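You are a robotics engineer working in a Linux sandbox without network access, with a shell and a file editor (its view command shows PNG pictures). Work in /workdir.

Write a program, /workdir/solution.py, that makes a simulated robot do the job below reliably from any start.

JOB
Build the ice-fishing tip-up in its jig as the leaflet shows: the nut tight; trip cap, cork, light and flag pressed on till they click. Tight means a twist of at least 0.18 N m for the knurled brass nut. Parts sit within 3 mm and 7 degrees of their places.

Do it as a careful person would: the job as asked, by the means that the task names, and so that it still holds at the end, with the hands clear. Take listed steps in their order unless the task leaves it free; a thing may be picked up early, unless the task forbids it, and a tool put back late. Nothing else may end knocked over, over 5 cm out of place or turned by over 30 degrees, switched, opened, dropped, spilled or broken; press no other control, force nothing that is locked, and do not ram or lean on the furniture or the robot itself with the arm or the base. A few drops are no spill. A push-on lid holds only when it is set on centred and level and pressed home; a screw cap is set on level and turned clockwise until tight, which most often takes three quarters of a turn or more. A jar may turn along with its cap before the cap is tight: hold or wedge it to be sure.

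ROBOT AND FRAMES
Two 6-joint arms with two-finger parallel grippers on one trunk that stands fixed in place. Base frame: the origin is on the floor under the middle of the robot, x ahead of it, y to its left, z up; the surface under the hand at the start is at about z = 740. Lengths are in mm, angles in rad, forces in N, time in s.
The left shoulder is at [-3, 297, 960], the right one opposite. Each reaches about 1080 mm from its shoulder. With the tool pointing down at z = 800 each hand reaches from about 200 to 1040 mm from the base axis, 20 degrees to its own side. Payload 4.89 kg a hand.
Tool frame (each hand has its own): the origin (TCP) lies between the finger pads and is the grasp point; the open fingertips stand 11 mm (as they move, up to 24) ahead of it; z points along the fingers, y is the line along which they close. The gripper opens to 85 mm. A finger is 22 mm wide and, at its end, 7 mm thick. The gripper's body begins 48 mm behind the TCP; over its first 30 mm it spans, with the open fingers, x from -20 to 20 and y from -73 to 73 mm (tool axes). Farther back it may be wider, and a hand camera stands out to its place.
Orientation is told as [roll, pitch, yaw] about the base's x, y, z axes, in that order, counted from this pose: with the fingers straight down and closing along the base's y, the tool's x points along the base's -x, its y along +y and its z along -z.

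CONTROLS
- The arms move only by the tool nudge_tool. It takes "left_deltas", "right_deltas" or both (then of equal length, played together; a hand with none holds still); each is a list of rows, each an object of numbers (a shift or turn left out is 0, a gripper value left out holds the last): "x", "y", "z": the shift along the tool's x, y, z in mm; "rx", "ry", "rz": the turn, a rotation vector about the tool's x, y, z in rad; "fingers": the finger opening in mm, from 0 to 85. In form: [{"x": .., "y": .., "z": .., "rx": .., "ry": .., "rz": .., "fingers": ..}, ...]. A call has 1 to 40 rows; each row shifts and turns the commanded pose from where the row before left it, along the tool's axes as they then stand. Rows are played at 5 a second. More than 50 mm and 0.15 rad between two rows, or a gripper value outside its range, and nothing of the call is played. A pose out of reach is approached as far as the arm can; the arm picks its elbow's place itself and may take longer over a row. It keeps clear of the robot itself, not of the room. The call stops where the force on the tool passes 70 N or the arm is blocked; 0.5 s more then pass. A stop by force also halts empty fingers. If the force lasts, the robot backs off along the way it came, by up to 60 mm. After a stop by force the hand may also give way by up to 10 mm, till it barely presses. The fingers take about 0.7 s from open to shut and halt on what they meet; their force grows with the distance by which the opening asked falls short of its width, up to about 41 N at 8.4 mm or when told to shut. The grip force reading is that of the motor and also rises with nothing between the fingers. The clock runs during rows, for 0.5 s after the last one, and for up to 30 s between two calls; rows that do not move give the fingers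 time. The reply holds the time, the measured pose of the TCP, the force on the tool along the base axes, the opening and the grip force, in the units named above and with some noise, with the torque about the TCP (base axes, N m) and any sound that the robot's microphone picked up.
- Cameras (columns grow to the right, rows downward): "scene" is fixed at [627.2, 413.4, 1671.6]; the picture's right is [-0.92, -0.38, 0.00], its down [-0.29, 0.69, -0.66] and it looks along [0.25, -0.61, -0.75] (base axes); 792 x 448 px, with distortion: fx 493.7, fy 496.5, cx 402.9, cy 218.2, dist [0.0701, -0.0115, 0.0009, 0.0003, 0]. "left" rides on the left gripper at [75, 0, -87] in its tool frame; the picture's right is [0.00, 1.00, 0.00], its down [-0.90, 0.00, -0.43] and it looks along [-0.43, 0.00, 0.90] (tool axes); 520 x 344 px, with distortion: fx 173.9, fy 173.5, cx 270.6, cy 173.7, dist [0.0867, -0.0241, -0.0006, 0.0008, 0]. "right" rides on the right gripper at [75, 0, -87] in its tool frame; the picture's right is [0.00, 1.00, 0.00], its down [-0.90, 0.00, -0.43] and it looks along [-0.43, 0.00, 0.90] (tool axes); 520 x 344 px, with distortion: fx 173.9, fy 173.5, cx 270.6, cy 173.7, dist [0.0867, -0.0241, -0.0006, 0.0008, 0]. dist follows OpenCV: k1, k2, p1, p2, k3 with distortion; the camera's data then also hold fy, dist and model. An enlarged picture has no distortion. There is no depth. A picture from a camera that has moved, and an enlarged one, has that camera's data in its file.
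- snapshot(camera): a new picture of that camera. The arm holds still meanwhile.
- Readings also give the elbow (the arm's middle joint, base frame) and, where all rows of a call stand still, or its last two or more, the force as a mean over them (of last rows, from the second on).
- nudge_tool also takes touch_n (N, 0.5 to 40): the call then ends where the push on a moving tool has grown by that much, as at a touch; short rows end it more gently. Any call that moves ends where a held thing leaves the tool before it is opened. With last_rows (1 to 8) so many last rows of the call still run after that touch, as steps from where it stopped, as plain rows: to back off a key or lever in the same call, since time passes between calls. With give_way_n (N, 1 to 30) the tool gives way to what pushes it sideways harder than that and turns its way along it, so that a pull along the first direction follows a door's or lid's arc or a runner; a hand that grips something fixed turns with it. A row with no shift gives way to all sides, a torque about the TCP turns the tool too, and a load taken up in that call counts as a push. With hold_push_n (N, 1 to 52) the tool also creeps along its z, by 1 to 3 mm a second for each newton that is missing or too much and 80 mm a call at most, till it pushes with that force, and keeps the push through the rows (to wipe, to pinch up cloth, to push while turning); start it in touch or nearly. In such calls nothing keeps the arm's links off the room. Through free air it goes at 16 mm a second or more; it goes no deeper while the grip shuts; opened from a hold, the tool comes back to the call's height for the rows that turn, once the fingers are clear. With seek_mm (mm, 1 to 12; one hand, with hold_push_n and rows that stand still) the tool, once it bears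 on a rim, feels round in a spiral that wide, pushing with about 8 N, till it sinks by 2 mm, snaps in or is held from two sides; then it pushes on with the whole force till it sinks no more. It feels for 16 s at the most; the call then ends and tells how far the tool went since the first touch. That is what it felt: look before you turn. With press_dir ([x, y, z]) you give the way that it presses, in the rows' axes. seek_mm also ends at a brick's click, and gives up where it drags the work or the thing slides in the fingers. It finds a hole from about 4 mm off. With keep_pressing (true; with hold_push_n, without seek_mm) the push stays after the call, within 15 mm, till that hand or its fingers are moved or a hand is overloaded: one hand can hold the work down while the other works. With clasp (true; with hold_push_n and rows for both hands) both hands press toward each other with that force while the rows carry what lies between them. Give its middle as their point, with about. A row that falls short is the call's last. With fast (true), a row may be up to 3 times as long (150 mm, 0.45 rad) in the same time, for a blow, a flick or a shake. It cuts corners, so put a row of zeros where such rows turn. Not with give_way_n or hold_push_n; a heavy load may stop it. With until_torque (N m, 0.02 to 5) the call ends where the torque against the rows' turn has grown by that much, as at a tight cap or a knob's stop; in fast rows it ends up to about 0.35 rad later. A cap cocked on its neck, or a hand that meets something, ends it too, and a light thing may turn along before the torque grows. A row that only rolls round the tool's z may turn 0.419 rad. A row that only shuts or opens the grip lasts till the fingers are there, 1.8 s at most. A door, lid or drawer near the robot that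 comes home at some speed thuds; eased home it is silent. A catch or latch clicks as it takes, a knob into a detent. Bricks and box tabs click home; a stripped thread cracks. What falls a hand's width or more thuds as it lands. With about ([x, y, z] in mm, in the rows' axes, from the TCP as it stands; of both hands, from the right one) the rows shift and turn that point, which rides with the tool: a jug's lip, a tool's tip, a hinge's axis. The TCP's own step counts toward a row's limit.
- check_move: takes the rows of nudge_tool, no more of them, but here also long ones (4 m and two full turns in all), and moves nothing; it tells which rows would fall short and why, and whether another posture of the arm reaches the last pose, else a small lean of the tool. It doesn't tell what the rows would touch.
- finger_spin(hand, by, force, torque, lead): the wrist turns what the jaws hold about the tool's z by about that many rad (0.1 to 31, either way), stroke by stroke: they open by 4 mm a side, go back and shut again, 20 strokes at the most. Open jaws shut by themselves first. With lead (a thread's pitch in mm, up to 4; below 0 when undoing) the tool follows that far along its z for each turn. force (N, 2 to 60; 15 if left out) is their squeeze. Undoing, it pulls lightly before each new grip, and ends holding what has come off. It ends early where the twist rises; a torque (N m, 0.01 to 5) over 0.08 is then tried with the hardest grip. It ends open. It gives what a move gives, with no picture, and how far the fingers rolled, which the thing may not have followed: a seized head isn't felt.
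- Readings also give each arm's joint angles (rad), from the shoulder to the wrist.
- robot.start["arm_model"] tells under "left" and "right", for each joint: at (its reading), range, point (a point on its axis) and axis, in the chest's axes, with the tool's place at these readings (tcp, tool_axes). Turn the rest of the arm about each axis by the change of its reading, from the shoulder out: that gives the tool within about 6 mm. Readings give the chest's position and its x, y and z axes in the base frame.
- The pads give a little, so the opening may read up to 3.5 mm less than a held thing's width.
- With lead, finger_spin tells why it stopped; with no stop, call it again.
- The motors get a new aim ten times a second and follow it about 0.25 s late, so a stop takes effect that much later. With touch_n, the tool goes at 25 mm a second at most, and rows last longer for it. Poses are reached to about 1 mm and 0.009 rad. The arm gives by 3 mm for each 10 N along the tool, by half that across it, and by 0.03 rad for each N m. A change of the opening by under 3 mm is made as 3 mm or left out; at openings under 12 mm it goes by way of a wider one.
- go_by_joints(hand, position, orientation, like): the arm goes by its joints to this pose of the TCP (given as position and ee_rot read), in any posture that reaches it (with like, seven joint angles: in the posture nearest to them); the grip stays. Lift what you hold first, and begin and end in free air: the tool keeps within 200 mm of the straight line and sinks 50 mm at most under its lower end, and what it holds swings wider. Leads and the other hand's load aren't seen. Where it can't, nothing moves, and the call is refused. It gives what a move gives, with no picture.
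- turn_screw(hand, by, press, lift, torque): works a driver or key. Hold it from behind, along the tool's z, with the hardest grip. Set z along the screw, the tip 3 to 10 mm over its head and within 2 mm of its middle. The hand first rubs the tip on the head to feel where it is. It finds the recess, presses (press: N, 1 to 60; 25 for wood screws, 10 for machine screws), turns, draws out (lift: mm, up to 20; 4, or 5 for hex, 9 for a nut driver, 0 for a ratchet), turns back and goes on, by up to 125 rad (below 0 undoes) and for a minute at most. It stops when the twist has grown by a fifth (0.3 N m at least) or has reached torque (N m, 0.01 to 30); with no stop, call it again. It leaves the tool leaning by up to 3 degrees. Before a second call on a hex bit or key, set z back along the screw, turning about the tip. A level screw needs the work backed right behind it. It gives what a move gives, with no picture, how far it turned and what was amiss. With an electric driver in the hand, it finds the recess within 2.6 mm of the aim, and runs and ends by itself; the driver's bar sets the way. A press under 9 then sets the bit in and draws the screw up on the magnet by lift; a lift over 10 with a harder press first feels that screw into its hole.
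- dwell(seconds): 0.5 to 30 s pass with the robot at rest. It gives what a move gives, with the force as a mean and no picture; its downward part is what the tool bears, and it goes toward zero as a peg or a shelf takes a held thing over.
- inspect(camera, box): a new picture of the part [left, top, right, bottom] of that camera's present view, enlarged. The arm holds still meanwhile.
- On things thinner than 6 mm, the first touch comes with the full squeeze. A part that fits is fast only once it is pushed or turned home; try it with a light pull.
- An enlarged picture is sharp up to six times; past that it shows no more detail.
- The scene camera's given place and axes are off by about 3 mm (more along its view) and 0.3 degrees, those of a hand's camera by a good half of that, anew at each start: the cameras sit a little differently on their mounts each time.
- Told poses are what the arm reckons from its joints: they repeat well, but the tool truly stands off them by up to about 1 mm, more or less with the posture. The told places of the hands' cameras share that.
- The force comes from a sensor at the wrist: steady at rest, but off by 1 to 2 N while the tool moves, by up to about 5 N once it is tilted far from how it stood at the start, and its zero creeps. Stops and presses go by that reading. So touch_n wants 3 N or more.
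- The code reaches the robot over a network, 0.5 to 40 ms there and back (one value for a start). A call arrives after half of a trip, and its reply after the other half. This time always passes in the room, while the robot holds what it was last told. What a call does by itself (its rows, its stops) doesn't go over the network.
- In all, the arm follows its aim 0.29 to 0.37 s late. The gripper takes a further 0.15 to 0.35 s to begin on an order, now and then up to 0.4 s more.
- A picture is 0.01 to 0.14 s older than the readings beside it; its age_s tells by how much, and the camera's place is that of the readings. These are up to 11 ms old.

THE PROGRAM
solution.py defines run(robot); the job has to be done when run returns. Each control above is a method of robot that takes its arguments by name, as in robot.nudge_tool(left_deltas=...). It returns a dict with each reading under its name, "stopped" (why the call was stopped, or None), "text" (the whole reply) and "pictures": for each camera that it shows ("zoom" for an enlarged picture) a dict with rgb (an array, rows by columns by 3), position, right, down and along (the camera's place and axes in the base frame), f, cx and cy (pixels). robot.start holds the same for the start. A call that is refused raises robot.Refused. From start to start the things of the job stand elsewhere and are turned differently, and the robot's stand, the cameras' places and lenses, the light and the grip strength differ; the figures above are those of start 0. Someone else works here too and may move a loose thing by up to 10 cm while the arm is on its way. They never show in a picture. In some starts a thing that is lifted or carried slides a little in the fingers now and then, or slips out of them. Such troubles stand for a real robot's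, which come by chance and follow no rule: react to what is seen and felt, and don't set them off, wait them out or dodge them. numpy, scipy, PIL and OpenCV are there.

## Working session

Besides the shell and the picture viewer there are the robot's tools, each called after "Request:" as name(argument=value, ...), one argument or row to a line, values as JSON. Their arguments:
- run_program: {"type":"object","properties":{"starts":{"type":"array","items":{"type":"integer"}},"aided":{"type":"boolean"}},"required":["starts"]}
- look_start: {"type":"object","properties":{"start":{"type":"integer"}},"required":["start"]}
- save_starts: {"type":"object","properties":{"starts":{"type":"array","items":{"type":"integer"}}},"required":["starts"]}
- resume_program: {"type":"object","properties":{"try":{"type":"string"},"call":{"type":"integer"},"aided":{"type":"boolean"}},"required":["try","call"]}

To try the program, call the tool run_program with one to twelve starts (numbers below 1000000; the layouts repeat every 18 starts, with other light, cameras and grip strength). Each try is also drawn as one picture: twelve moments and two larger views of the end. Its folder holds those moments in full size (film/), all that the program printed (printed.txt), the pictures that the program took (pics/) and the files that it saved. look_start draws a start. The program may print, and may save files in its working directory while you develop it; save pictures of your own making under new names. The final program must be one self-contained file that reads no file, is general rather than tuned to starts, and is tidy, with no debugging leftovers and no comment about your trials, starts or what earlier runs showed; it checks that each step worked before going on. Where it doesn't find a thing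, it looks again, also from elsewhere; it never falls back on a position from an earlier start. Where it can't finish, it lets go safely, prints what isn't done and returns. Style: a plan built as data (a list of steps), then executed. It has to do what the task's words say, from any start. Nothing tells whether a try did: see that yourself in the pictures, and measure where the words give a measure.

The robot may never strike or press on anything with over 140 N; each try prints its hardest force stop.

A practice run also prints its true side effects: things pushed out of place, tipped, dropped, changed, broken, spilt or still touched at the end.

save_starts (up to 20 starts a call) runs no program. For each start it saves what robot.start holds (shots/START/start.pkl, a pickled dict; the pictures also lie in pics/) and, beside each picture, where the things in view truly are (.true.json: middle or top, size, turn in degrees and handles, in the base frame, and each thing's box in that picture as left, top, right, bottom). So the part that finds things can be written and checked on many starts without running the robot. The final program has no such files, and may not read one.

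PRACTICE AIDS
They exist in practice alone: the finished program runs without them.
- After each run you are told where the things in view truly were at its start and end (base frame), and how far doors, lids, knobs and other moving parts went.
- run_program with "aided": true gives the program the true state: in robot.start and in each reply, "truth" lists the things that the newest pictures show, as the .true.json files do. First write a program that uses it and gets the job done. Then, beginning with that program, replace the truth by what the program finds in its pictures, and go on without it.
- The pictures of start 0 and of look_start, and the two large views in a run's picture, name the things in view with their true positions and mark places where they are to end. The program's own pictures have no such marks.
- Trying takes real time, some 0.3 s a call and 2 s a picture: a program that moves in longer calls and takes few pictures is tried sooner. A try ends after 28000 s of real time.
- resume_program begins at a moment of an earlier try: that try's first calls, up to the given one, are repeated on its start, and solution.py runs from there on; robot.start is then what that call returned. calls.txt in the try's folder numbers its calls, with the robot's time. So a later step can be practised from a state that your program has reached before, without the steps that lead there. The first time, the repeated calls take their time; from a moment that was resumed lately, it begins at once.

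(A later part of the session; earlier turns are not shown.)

```bash
cd /workdir && ls -la . src exp tools runs | head -100 && cat src/10_geometry.py
```

```text
.:
total 68
drwxr-xr-x 10 agent agent  4096 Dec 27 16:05 .
drwxr-xr-x 22 root  root   4096 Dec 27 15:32 ..
drwxr-xr-x  2 agent agent  4096 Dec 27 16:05 __pycache__
drwxr-xr-x  2 agent agent  4096 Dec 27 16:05 exp
drwxr-xr-x  3 agent agent  4096 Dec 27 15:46 pics
drwxr-xr-x 16 agent agent  4096 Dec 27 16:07 runs
drwxr-xr-x 25 agent agent  4096 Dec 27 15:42 shots
-rw-r--r--  1 agent agent 26807 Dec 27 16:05 solution.py
drwxr-xr-x  2 agent agent  4096 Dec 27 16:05 src
drwxr-xr-x  3 agent agent  4096 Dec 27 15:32 start0
drwxr-xr-x  2 agent agent  4096 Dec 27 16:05 tools

exp:
total 20
drwxr-xr-x  2 agent agent 4096 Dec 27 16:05 .
drwxr-xr-x 10 agent agent 4096 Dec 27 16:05 ..
-rw-r--r--  1 agent agent  278 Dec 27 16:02 M.pkl
-rw-r--r--  1 agent agent 2712 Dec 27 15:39 base.py
-rw-r--r--  1 agent agent 2505 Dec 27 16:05 collect.py

runs:
total 64
drwxr-xr-x 16 agent agent 4096 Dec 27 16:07 .
drwxr-xr-x 10 agent agent 4096 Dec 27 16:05 ..
drwxr-xr-x  4 agent agent 4096 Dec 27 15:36 002_start0
drwxr-xr-x  4 agent agent 4096 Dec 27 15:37 003_start16
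drwxr-xr-x  4 agent agent 4096 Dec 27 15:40 004_start0
drwxr-xr-x  3 agent agent 4096 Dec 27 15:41 005_start7
drwxr-xr-x  4 agent agent 4096 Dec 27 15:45 007_start18
drwxr-xr-x  4 agent agent 4096 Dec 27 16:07 008_start36
drwxr-xr-x  4 agent agent 4096 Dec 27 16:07 008_start37
drwxr-xr-x  4 agent agent 4096 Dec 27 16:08 008_start38
drwxr-xr-x  4 agent agent 4096 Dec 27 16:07 008_start39
drwxr-xr-x  4 agent agent 4096 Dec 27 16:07 008_start40
drwxr-xr-x  4 agent agent 4096 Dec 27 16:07 008_start41
drwxr-xr-x  4 agent agent 4096 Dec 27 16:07 008_start42
drwxr-xr-x  4 agent agent 4096 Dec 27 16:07 008_start43
drwxr-xr-x  4 agent agent 4096 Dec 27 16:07 008_start44

src:
total 40
drwxr-xr-x  2 agent agent 4096 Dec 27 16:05 .
drwxr-xr-x 10 agent agent 4096 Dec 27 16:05 ..
-rw-r--r--  1 agent agent 9096 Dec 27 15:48 10_geometry.py
-rw-r--r--  1 agent agent 5517 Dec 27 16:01 30_sight.py
-rw-r--r--  1 agent agent 9683 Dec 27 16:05 40_arm.py

tools:
total 32
drwxr-xr-x  2 agent agent 4096 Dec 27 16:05 .
drwxr-xr-x 10 agent agent 4096 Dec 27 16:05 ..
-rwxr-xr-x  1 agent agent  242 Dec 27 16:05 build.sh
-rw-r--r--  1 agent agent 3792 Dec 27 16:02 dims.py
-rw-r--r--  1 agent agent 3912 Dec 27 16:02 dims2.py
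-rw-r--r--  1 agent agent  874 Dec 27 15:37 leaf.py
-rw-r--r--  1 agent agent  602 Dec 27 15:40 mont.py
-rw-r--r--  1 agent agent 2461 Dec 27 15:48 rect.py
import itertools
import math
from dataclasses import dataclass, field
from functools import cached_property, lru_cache

import cv2
import numpy as np
from scipy.spatial.transform import Rotation

# ---------------------------------------------------------------------------
# Frames. A pose is a 4 x 4 matrix; lengths are in mm, turns in degrees.
# ---------------------------------------------------------------------------

X, Y, Z = np.eye(3)
FINGERS_DOWN = np.diag([-1.0, 1.0, -1.0, 1.0])


def unit(v):
    return v / np.maximum(np.linalg.norm(v, axis=-1, keepdims=True), 1e-9)


def shift(x=0.0, y=0.0, z=0.0):
    pose = np.eye(4)
    pose[:3, 3] = x, y, z
    return pose


def turn(axis, degrees=1.0):
    pose = np.eye(4)
    pose[:3, :3] = cv2.Rodrigues(np.asarray(axis, float) * math.radians(degrees))[0]
    return pose


def inverse(pose):
    return np.linalg.inv(pose)


def carry(pose, points):
    return np.asarray(points) @ pose[:3, :3].T + pose[:3, 3]


def turn_of(pose):
    """The pose's rotation vector in rad."""
    return Rotation.from_matrix(pose[:3, :3]).as_rotvec()


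def heading(v):
    return math.degrees(math.atan2(v[1], v[0]))


def angle_between(a, b):
    return math.degrees(math.acos(np.clip(unit(a) @ unit(b), -1, 1)))


def swing(a, b):
    """The least turn that takes direction a to direction b."""
    return turn(unit(np.cross(a, b)), angle_between(a, b))


def about(point, rotation):
    return shift(*point) @ rotation @ shift(*-np.asarray(point, float))


def spaced(low, high, step):
    """Middles of equal cells that are about a step long."""
    n = max(1, round((high - low) / step))
    return low + (np.arange(n) + 0.5) * (high - low) / n


# ---------------------------------------------------------------------------
# Shapes. One description serves both for seeing a thing and for avoiding it.
# ---------------------------------------------------------------------------

def slab(start, ray, half):
    """Stretch of each ray that lies within +-half, for every coordinate."""
    ray = np.where(np.abs(ray) < 1e-9, 1e-9, ray)
    a, b = (-half - start) / ray, (half - start) / ray
    return np.minimum(a, b), np.maximum(a, b)


def outside(excess):
    """Signed distance from the amounts by which a point exceeds each extent."""
    return np.sqrt(sum(np.maximum(e, 0) ** 2 for e in excess)) + np.minimum(np.maximum.reduce(excess), 0)


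class Block:
    """A box given by its ranges in x, y and z."""

    def __init__(self, x, y, z, colour=None, pose=np.eye(4)):
        spans = np.array([(-s / 2, s / 2) if np.isscalar(s) else sorted(s) for s in (x, y, z)], float)
        self.half = (spans[:, 1] - spans[:, 0]) / 2
        self.pose = pose @ shift(*spans.mean(axis=1))
        self.colour = colour

    def distance(self, p):
        return outside([np.abs(p[..., i]) - self.half[i] for i in range(3)])

    def crossing(self, start, ray, shrink):
        near, far = slab(start, ray, np.maximum(self.half - shrink, 0.05))
        return near.max(axis=1), far.min(axis=1)

    def hull(self):
        return np.array(list(itertools.product((-1, 1), repeat=3))) * self.half

    def creases(self, step):
        for i in range(3):
            along = spaced(-self.half[i], self.half[i], step)
            for corner in self.hull():
                if corner[i] > 0:
                    points = np.tile(corner, (len(along), 1))
                    points[:, i] = along
                    yield points, np.tile(np.eye(3)[i], (len(along), 1))

    def contours(self, eye, step):
        return []

    def faces(self, step):
        for i, side in itertools.product(range(3), (-1, 1)):
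            axes = [[side * h] if k == i else spaced(-h, h, step) for k, h in enumerate(self.half)]
            points = np.array(list(itertools.product(*axes)))
            yield points, np.tile(side * np.eye(3)[i], (len(points), 1))


class Round:
    """A cylinder or cone along z, with diameters at its two ends and maybe a bore."""

    def __init__(self, z, diameter, colour=None, bore=0.0, pose=np.eye(4)):
        self.radii = np.broadcast_to(diameter, 2) / 2
        self.half = (z[1] - z[0]) / 2
        self.pose = pose @ shift(z=z[0] + self.half)
        self.colour, self.bore = colour, bore / 2

    def radius(self, z):
        return np.interp(z, (-self.half, self.half), self.radii)

    @staticmethod
    def circle(radius, z, step):
        a = spaced(0, 2 * math.pi, min(step / radius, 0.8))
        out = np.stack([np.cos(a), np.sin(a), 0 * a], axis=1)
        return out * radius + Z * z, out

    def distance(self, p):
        return outside([np.hypot(p[..., 0], p[..., 1]) - self.radii.max(), np.abs(p[..., 2]) - self.half])

    def crossing(self, start, ray, shrink):
        radius = self.radii.mean() - max(shrink, np.ptp(self.radii) / 2)
        a = np.maximum((ray[:, :2] ** 2).sum(axis=1), 1e-9)
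        middle = -(start[:, :2] * ray[:, :2]).sum(axis=1) / a
        square = middle ** 2 - ((start[:, :2] ** 2).sum(axis=1) - radius ** 2) / a
        reach = np.where(square > 0, np.sqrt(np.abs(square)), -1)
        near, far = slab(start[:, 2], ray[:, 2], max(self.half - shrink, 0.01))
        return np.maximum(near, middle - reach), np.minimum(far, middle + reach)

    def hull(self):
        return np.vstack([self.circle(r, z, 0.3 * r)[0] for r, z in zip(self.radii, (-self.half, self.half))])

    def creases(self, step):
        for radius, z in zip(self.radii, (-self.half, self.half)):
            for r in (radius, self.bore) if self.bore else (radius,):
                points, out = self.circle(r, z, step)
                yield points, np.cross(Z, out)

    def contours(self, eye, step):
        slope = (self.radii[1] - self.radii[0]) / (2 * self.half)
        cosine = (self.radii.mean() + slope * eye[2]) / max(math.hypot(*eye[:2]), 1e-6)
        if abs(cosine) < 1 and self.half > 1:
            z = spaced(-self.half, self.half, step)
            for side in (-1, 1):
                a = math.atan2(eye[1], eye[0]) + side * math.acos(cosine)
                out = np.array([math.cos(a), math.sin(a), 0])
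                yield np.outer(self.radius(z), out) + np.outer(z, Z), np.tile(unit(Z + slope * out), (len(z), 1))

    def faces(self, step):
        if self.half > 0.2:
            for z in spaced(-self.half, self.half, step):
                yield self.circle(self.radius(z), z, step)
        for radius, side in zip(self.radii, (-1, 1)):
            for r in spaced(self.bore, radius, step):
                points, _ = self.circle(r, side * self.half, step)
                yield points, np.tile(side * Z, (len(points), 1))


class Shape:
    """A union of solids; step is the spacing of the points that stand for it."""

    def __init__(self, solids, step):
        self.solids, self.step = solids, step
        self.local = [inverse(s.pose) for s in solids]
        self.hull = np.vstack([carry(s.pose, s.hull()) for s in solids])
        self.middle = (self.hull.min(axis=0) + self.hull.max(axis=0)) / 2
        self.radius = np.linalg.norm(self.hull - self.middle, axis=1).max()

    def distance(self, points):
        return np.minimum.reduce([s.distance(carry(t, points)) for s, t in zip(self.solids, self.local)])

    def hides(self, points, eye, shrink=0.35):
        """Which points the shape covers for an eye; all in the shape's frame."""
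        hidden = np.zeros(len(points), bool)
        for solid, local in zip(self.solids, self.local):
            start = carry(local, points)
            near, far = solid.crossing(start, carry(local, eye) - start, shrink)
            hidden |= np.maximum(near, 1e-3) < np.minimum(far, 1)
        return hidden

    def gather(self, pieces_of):
        """Points, their directions and their solids' numbers, over all solids."""
        pieces = [(carry(s.pose, p), d @ s.pose[:3, :3].T, np.full(len(p), i))
                  for i, s in enumerate(self.solids) for p, d in pieces_of(s, self.local[i])]
        pieces.append((np.empty((0, 3)), np.empty((0, 3)), np.empty(0, int)))
        return [np.concatenate(column) for column in zip(*pieces)]

    @cached_property
    def creases(self):
        return self.gather(lambda s, _: s.creases(self.step / 2))

    @cached_property
    def skin(self):
        points, normals, owner = self.gather(lambda s, _: s.faces(self.step))
        bare = self.distance(points + 0.3 * normals) > -0.05 - 0.5 * self.taper
        return points[bare], normals[bare], owner[bare]

    @cached_property
    def taper(self):
        return 2 * max([np.ptp(s.radii) for s in self.solids if isinstance(s, Round)], default=0)

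    @cached_property
    def cloud(self):
        return np.vstack([self.skin[0], self.creases[0][::2], self.hull])

    def edges(self, eye):
        """Points and tangents of the edges that an eye sees."""
        contours = self.gather(lambda s, local: s.contours(carry(local, eye), self.step / 2))
        points, tangents = (np.vstack([self.creases[i], contours[i]]) for i in (0, 1))
        seen = ~self.hides(points, eye)
        return points[seen], tangents[seen]
```

```bash
cd /workdir && cat src/30_sight.py src/40_arm.py exp/collect.py
```

```text
# ---------------------------------------------------------------------------
# Sight: match the shapes to pictures, first by colour and then by edges.
# ---------------------------------------------------------------------------

def bilinear(image, uv):
    return cv2.remap(image, uv.astype(np.float32), None, cv2.INTER_LINEAR, borderMode=cv2.BORDER_REPLICATE)


class View:
    """One undistorted picture; covers are (shape, pose) pairs that may stand in front."""

    def __init__(self, picture, camera, covers=()):
        self.rgb, self.focal = picture["rgb"], picture["f"]
        self.centre = np.array([picture["cx"], picture["cy"]]) - 0.5
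        self.size = np.array(self.rgb.shape[1::-1])
        self.camera, self.covers = camera, list(covers)

    @property
    def eye(self):
        return self.camera[:3, 3]

    def local(self, points):
        return (points - self.eye) @ self.camera[:3, :3]

    def pixel(self, local):
        return local[..., :2] / np.maximum(local[..., 2:], 1.0) * self.focal + self.centre

    def project(self, points):
        return self.pixel(self.local(points))

    def inside(self, uv, border=1):
        return ((uv >= border) & (uv <= self.size - 1 - border)).all(axis=-1)

    def sees(self, points, border=1):
        seen = self.inside(self.project(points), border)
        for shape, pose in self.covers:
            back = inverse(pose)
            seen &= ~shape.hides(carry(back, points), carry(back, self.eye))
        return seen

    @cached_property
    def smooth(self):
        """A picture in which equal contrasts count alike in light and shade."""
        return cv2.GaussianBlur(np.log(self.rgb.astype(np.float32) + 40), (0, 0), 1.0)


def edge_matches(view, shape, pose, reach):
    """For the shape's edges: points, picture normals, distances (mm) to the picture's edges, strengths."""
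    points, tangents = shape.edges(carry(inverse(pose), view.eye))
    points, tangents = carry(pose, points), tangents @ pose[:3, :3].T
    seen = view.sees(points, 3)
    points, tangents = points[seen], tangents[seen]
    if len(points) < 5:
        return None
    uv = view.project(points)
    along = unit(view.project(points + 0.1 * tangents) - uv)
    normals = along[:, ::-1] * (1, -1)
    scale = view.local(points)[:, 2] / view.focal
    span = max(2.0, reach / np.median(scale))
    pitch = max(0.5, span / 24)
    offsets = np.arange(-round(span / pitch) - 2, round(span / pitch) + 3) * pitch
    lines = uv[:, None] + offsets[:, None] * normals[:, None]
    profile = sum(bilinear(view.smooth, lines + k * along[:, None]) for k in (-1.5, 0, 1.5)) / 3
    slope = np.linalg.norm(profile[:, 2:] - profile[:, :-2], axis=2) / min(2 * pitch, 3)
    left, middle, right = slope[:, :-2], slope[:, 1:-1], slope[:, 2:]
    offsets = offsets[2:-2]
    merit = np.where((middle >= left) & (middle > right), np.sqrt(middle), 0) * np.exp(-(offsets / span) ** 2)
    at = np.arange(len(points)), merit.argmax(axis=1)
    bend = np.minimum(left[at] - 2 * middle[at] + right[at], -1e-9)
    found = offsets[at[1]] + pitch * np.clip((left[at] - right[at]) / (2 * bend), -0.5, 0.5)
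    strength = np.where(merit[at] > 0, np.clip((middle[at] - 0.012) / 0.06, 0, 1), 0)
    return points, normals, found * scale, strength, span * np.median(scale)


def edge_gradients(view, points, normals):
    """Direction (base frame) in which moving each point moves it along its picture normal."""
    local = view.local(points)
    return np.column_stack([normals, -(normals * local[:, :2]).sum(axis=1) / local[:, 2]]) @ view.camera[:3, :3].T


def twisted(pose, point, twist):
    return shift(*twist[:3]) @ about(point, turn(np.degrees(twist[3:]))) @ pose


def fit_edges(views, shape, pose, give, reaches=(4, 3, 2, 1.5, 1, 0.7, 0.7), axes=np.eye(3)):
    """Move a pose till the shape's edges lie on the pictures' edges.

    give tells how far it may plausibly be off along (mm) and about (degrees) the three axes.
    """
    both = np.kron(np.eye(2), axes)
    stiffness = both @ np.diag(1 / np.r_[give[:3], np.radians(give[3:])] ** 2) @ both.T
    moved = np.zeros(6)
    for reach in reaches:
        middle = carry(pose, shape.middle)
        matches = [(v, m) for v in views if (m := edge_matches(v, shape, pose, reach))]
        if not matches:
            break
        rows, gaps, trust, spans = [], [], [], []
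        for view, (points, normals, gap, strength, span) in matches:
            gradient = edge_gradients(view, points, normals)
            rows.append(np.hstack([gradient, np.cross(points - middle, gradient)]))
            gaps.append(gap)
            trust.append(strength / (0.5 + 0.5 * span) ** 2)
            spans.append(np.full(len(gap), span))
        rows, gaps, trust, spans = (np.concatenate(a) for a in (rows, gaps, trust, spans))
        step = np.zeros(6)
        for tolerance in (1.0, 0.6, 0.4, 0.3):
            weight = trust / (1 + ((gaps - rows @ step) / (tolerance * spans)) ** 2) ** 2
            step = np.linalg.solve(rows.T @ (rows * weight[:, None]) + stiffness,
                                   rows.T @ (gaps * weight) - stiffness @ moved)
        moved += step
        pose = twisted(pose, middle, step)
    return pose


def edge_support(views, shape, pose):
    """Share of the shape's edges that the pictures bear out."""
    matches = [m for v in views if (m := edge_matches(v, shape, pose, 1.0))]
    return float(np.concatenate([m[3] * (np.abs(m[2]) < 0.5 * m[4]) for m in matches]).mean()) if matches else 0.0
# ---------------------------------------------------------------------------
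# The working arm: its shape, its kinematics and its moves.
# ---------------------------------------------------------------------------

HAND, OTHER_HAND = "right", "left"
PAD_WIDTH = 22.0
CAMERA_MOUNT = shift(75, 0, -87) @ turn(Y, -25.5) @ turn(Z, 90)


def fingertip(opening):
    """How far the fingertips stand ahead of the TCP."""
    return float(np.interp(opening, (0, 20, 28, 40, 60, 72, 85), (23.8, 23.7, 23.3, 22.0, 18.6, 15.3, 11.0)))


def link(start, end, width, thickness):
    """A bar between two points."""
    start, end = np.array(start, float), np.array(end, float)
    ends = (-thickness / 2, np.linalg.norm(end - start) + thickness / 2)
    return Block(width, thickness, ends, pose=shift(*start) @ swing(Z, end - start))


@lru_cache(maxsize=None)
def fingers_shape(opening):
    half, tip = opening / 2, fingertip(opening)
    solids = []
    for side in (-1, 1):
        knuckle = (0, side * (58 + opening / 16), -70 - opening / 4)
        solids += [Block(PAD_WIDTH, (side * half, side * (half + 7.5)), (tip - 38, tip)),
                   Block(20, (side * (half + 7), side * (half + 13.5)), (tip - 50, tip - 7)),
                   link((0, side * 13, -82), (0, side * (half + 8), tip - 47), 36, 13),
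                   link(knuckle, (0, side * (half + 25), tip - 51), 28, 14)]
    return Shape(solids, 8)


GRIPPER_BODY = Shape([
    Block(36, 52, (-70, -48)), Block(40, 86, (-106, -66)), Round((-285, -104), 78),
    Block((-56, -30), 34, (-126, -84)), Block(28, 30, 28, pose=shift(82, 0, -102) @ turn(Y, -25.5)),
    link((36, 0, -123), (72, 0, -106), 14, 14)], 10)


class Kinematics:
    """A six-joint arm with three parallel middle joints, elbow up."""

    def __init__(self, model, chest):
        used = [0, 1, 3, 4, 5, 6]
        points, axes = np.array(model["point"])[used] + chest, np.array(model["axis"])[used]
        flat = points - np.outer((points - points[0]) @ axes[1], axes[1])
        self.base, self.limits = points[0], np.array(model["range"])[used]
        self.upper, self.fore = (np.linalg.norm(flat[i + 1] - flat[i]) for i in (1, 2))
        self.aside = (points[4] - points[0]) @ axes[1]
        self.wrist = abs((points[5] - points[4]) @ axes[4])
        self.tool = abs((np.array(model["tcp"]) + chest - points[4]) @ axes[5])
        self.reach = self.upper + self.fore + math.hypot(self.wrist, self.tool)

    def frames(self, q):
        """Elbow, the wrist's three corners and the tool's pose."""
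        out = np.array([math.cos(q[0]), math.sin(q[0]), 0])
        side = np.cross(Z, out)
        upper, fore, axis = (math.sin(a) * out + math.cos(a) * Z
                             for a in (q[1], q[1] + q[2], q[1] + q[2] - q[3] + math.pi / 2))
        elbow = self.base + self.upper * upper
        first = elbow + self.fore * fore
        second = first + self.aside * side
        third = second + self.wrist * axis
        z = math.sin(q[4]) * np.cross(side, axis) + math.cos(q[4]) * side
        x = -math.cos(q[5]) * axis - math.sin(q[5]) * np.cross(z, axis)
        pose = np.eye(4)
        pose[:3] = np.column_stack([x, np.cross(z, x), z, third + self.tool * z])
        return elbow, first, second, third, pose

    def pose(self, q):
        return self.frames(q)[-1]

    def joints(self, pose, spare=0.0):
        """Joint angles for a pose, or None unless it is reached with some mm to spare."""
        x, z = pose[:3, 0], pose[:3, 2]
        centre = pose[:3, 3] - self.tool * z - self.base
        radius = math.hypot(*centre[:2])
        if radius < 2 * self.aside:
            return None
        pan = math.atan2(centre[1], centre[0]) - math.asin(self.aside / radius)
        out, side = np.array([math.cos(pan), math.sin(pan), 0]), np.array([-math.sin(pan), math.cos(pan), 0])
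        if abs(z @ side) > 0.94:
            return None
        axis = unit(np.array([-side[1] * z[2], side[0] * z[2], side[1] * z[0] - side[0] * z[1]]))
        first = centre - self.wrist * axis
        far, high = first @ out, first[2]
        span = math.hypot(far, high)
        if not 200 < span < self.upper + self.fore - 4 - spare:
            return None
        elbow = math.acos((span ** 2 - self.upper ** 2 - self.fore ** 2) / (2 * self.upper * self.fore))
        shoulder = math.atan2(far, high) - math.asin(self.fore * math.sin(elbow) / span)
        pitch = shoulder + elbow + math.pi / 2 - math.atan2(axis @ out, axis[2])
        q = np.array([pan, shoulder, elbow, pitch, math.acos(z @ side), math.atan2(axis @ pose[:3, 1], -axis @ x)])
        margin = 0.03 + spare * 0.01
        return q if ((q > self.limits[:, 0] + margin) & (q < self.limits[:, 1] - margin)).all() else None

    def links(self, q):
        """Forearm and wrist housings as (start, end, radius)."""
        elbow, first, second, third, _ = self.frames(q)
        side, axis = unit(second - first), unit(third - second)
        return [(elbow, first, 46), (first - 20 * side, second, 46), (second - 20 * axis, third, 46)]


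def straight(start, end, step=40.0, turn_step=0.13):
    """Poses along the straight way to end, without start."""
    twist = turn_of(inverse(start) @ end)
    way = end[:3, 3] - start[:3, 3]
    n = max(1, math.ceil(max(np.linalg.norm(way) / step, np.linalg.norm(twist) / turn_step)))
    return [shift(*(way * k / n)) @ start @ turn(np.degrees(twist) * k / n) for k in range(1, n + 1)]


class Arm:
    """Sends poses to a hand as rows, and keeps its latest readings."""

    def __init__(self, robot, hand):
        self.robot, self.hand = robot, hand
        self.reading = robot.start
        self.aim = self.pose
        self.lens = robot.start["pictures"][hand]
        self.mount = CAMERA_MOUNT
        self.heard = ""

    def read(self, name):
        return np.array(self.reading[f"{self.hand}_{name}"], float)

    @property
    def pose(self):
        pose = shift(*self.read("position"))
        pose[:3, :3] = Rotation.from_euler("xyz", self.read("ee_rot")).as_matrix()
        return pose @ FINGERS_DOWN

    @property
    def opening(self):
        return float(self.read("width"))

    def call(self, control, **arguments):
        """Run a control; afterwards the commanded pose is taken to lie near the measured one."""
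        self.reading = getattr(self.robot, control)(**arguments)
        self.heard += self.reading["text"]
        pose = self.pose
        lead = np.clip(self.aim[:3, 3] - pose[:3, 3], -0.6, 0.6)
        lean = np.clip(turn_of(self.aim @ inverse(pose)), -0.0045, 0.0045)
        self.aim = shift(*lead) @ about(pose[:3, 3], turn(np.degrees(lean))) @ pose
        return self.reading["stopped"]

    def play(self, poses, fingers=None, **options):
        """Go through the poses; tells why the motion was stopped, or None."""
        for first in range(0, len(poses), 40):
            rows = []
            for pose in poses[first:first + 40]:
                delta = inverse(self.aim) @ pose
                rows.append(dict(zip(("x", "y", "z", "rx", "ry", "rz"), map(float, [*delta[:3, 3], *turn_of(delta)]))))
                self.aim = pose
            if fingers is not None:
                rows[0]["fingers"] = float(fingers)
            if stopped := self.call("nudge_tool", **{f"{self.hand}_deltas": rows}, **options):
                return stopped
        return None

    def line(self, goal, step=40.0, **options):
        return self.play(straight(self.aim, goal, step), **options)

    def settle(self, goal, within=0.45):
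        """Work off what is left of the way to a pose in free air."""
        for _ in range(3):
            error = goal[:3, 3] - self.pose[:3, 3]
            if np.linalg.norm(error) < within and np.linalg.norm(turn_of(inverse(self.pose) @ goal)) < 0.011:
                break
            self.line(shift(*(self.aim[:3, 3] - self.pose[:3, 3])) @ goal)

    def fingers(self, opening):
        self.play([self.aim], fingers=opening)

    def zoom(self, box):
        """A picture of a part of the camera's frame, as a view that remembers the tool's pose."""
        picture = self.robot.inspect(camera=self.hand, box=[int(round(v)) for v in box])["pictures"]["zoom"]
        axes = np.eye(4)
        axes[:3, :3] = Rotation.from_matrix(np.column_stack([picture[k] for k in ("right", "down", "along")])).as_matrix()
        tool = shift(*self.read("position")) @ axes @ inverse(CAMERA_MOUNT @ shift(*-inverse(CAMERA_MOUNT)[:3, 3] * 0))
        tool[:3, 3] = self.read("position")
        view = View(picture, tool @ self.mount, [(fingers_shape(round(self.opening)), tool), (GRIPPER_BODY, tool)])
        view.tool = tool
        return view

    def look(self, points, border=8.0):
        """The largest picture that holds the points with a border (mm) round them."""
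        local = carry(inverse(self.pose @ self.mount), points)
        local = local[local[:, 2] > 20] if (local[:, 2] > 20).any() else np.array([Z * 100])
        flat = np.clip(local[:, :2] / local[:, 2:], -1.6, 1.6)
        square = np.minimum((flat ** 2).sum(axis=1, keepdims=True), 2.0)
        uv = flat * (1 + self.lens["dist"][0] * square + self.lens["dist"][1] * square ** 2) * self.lens["f"]
        uv += self.lens["cx"], self.lens["cy"]
        size = np.array(self.lens["rgb"].shape[1::-1])
        margin = border * self.lens["f"] / np.median(local[:, 2])
        low, high = np.clip(uv.min(axis=0) - margin, 0, size), np.clip(uv.max(axis=0) + margin, 0, size)
        half = size / 2 * np.clip(((high - low) / size).max(), 1 / 5.5, 1)
        middle = np.clip((low + high) / 2, half, size - half)
        return self.zoom([*(middle - half), *(middle + half)])
import pickle
def run(robot):
    T={t['name']:t for t in robot.start['truth']}
    data=[]
    L=Arm(robot,'left'); L.line(shift(*L.pose[:2,3],1150)@FINGERS_DOWN); L.line(shift(330,520,1150)@FINGERS_DOWN)
    A=Arm(robot,'right'); K=Kinematics(robot.start['arm_model']['right'],np.array(robot.start['chest position']))
    print(K.joints(A.pose).round(3),A.read('joint angles'),(K.pose(K.joints(A.pose))-A.pose).round(2).max())
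    real=robot.inspect
    class Rb:
        def __getattr__(s,n): return getattr(robot,n)
        def inspect(s,**k):
            r=real(**k); s.last=r
            for t in r['truth']: T[t['name']]=t
            return r
    A.robot=Rb()
    def keep(tag,v): data.append(dict(tag=tag,pic=A.robot.last['pictures']['zoom'],tool=v.tool,w=A.opening))
    def goto(P):
        q0,q1=K.joints(A.aim),K.joints(P)
        if q1 is None: print('no reach',P[:3,3]); return False
        for n in range(1,200):
            ps=[A.aim]+[K.pose(q0+(q1-q0)*k/n) for k in range(1,n+1)]
            if all(len(straight(a,b,48,.145))==1 for a,b in zip(ps,ps[1:])): break
        s=A.play(ps[1:]+[P]); 
        if s: print(s)
        return True
    def polar(az,r,z,tilt=0,yaw=0): return shift(60,-420,z)@turn(Z,az)@shift(r)@turn(Y,-tilt)@turn(Z,yaw)@FINGERS_DOWN
    for az,r,t in [(-15,620,0),(15,620,0),(45,620,0),(42,830,8),(21,830,8),(0,830,8),(-21,830,8)]:
        goto(polar(az,r,1100,t)); keep('survey',A.zoom([130,0,410,185]))
        if r>700: keep('wide',A.zoom([0,0,520,344]))
    sh=T['spool shaft']; J=shift(*sh['centre'][:2],740)@turn(Z,sh['yaw']+90)@shift(-20,225); c=J[:3,3]
    az=heading(c-K.base)
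    for yaw,tilt,d in [(0,25,230),(-100,8,200),(100,8,200),(0,0,130),(-150,5,260)]:
        R=turn(Z,az)@turn(Y,-tilt)@turn(Z,yaw)@FINGERS_DOWN
        P=shift(*c+Z*60)@R@shift(-10,0,-d)
        if goto(P):
            keep('jig',A.look(carry(J,[[0,-125,0],[0,125,0],[0,-110,120],[0,110,120]]),15)); keep('jig',A.look(carry(J,[[0,0,20]]),40))
    for n,t in list(T.items()):
        if 'leaflet' in n: continue
        c=np.array(t['centre']); az=heading(c-K.base); r=np.linalg.norm((c-K.base)[:2])
        tilt=np.clip((r-820)/6,0,30)
        P=shift(*c)@turn(Z,az)@turn(Y,-tilt)@FINGERS_DOWN@shift(-10,0,-200)
        goto(shift(0,0,1040-P[2,3])@polar(az,min(r,800),P[2,3]))
        if goto(P): keep(n,A.look(c[None],max(t['size'])*.5+12))
        goto(shift(0,0,1040-P[2,3])@polar(az,min(r,800),P[2,3]))
    pickle.dump(dict(data=data,truth=T,jig=J),open('data.pkl','wb'))
```

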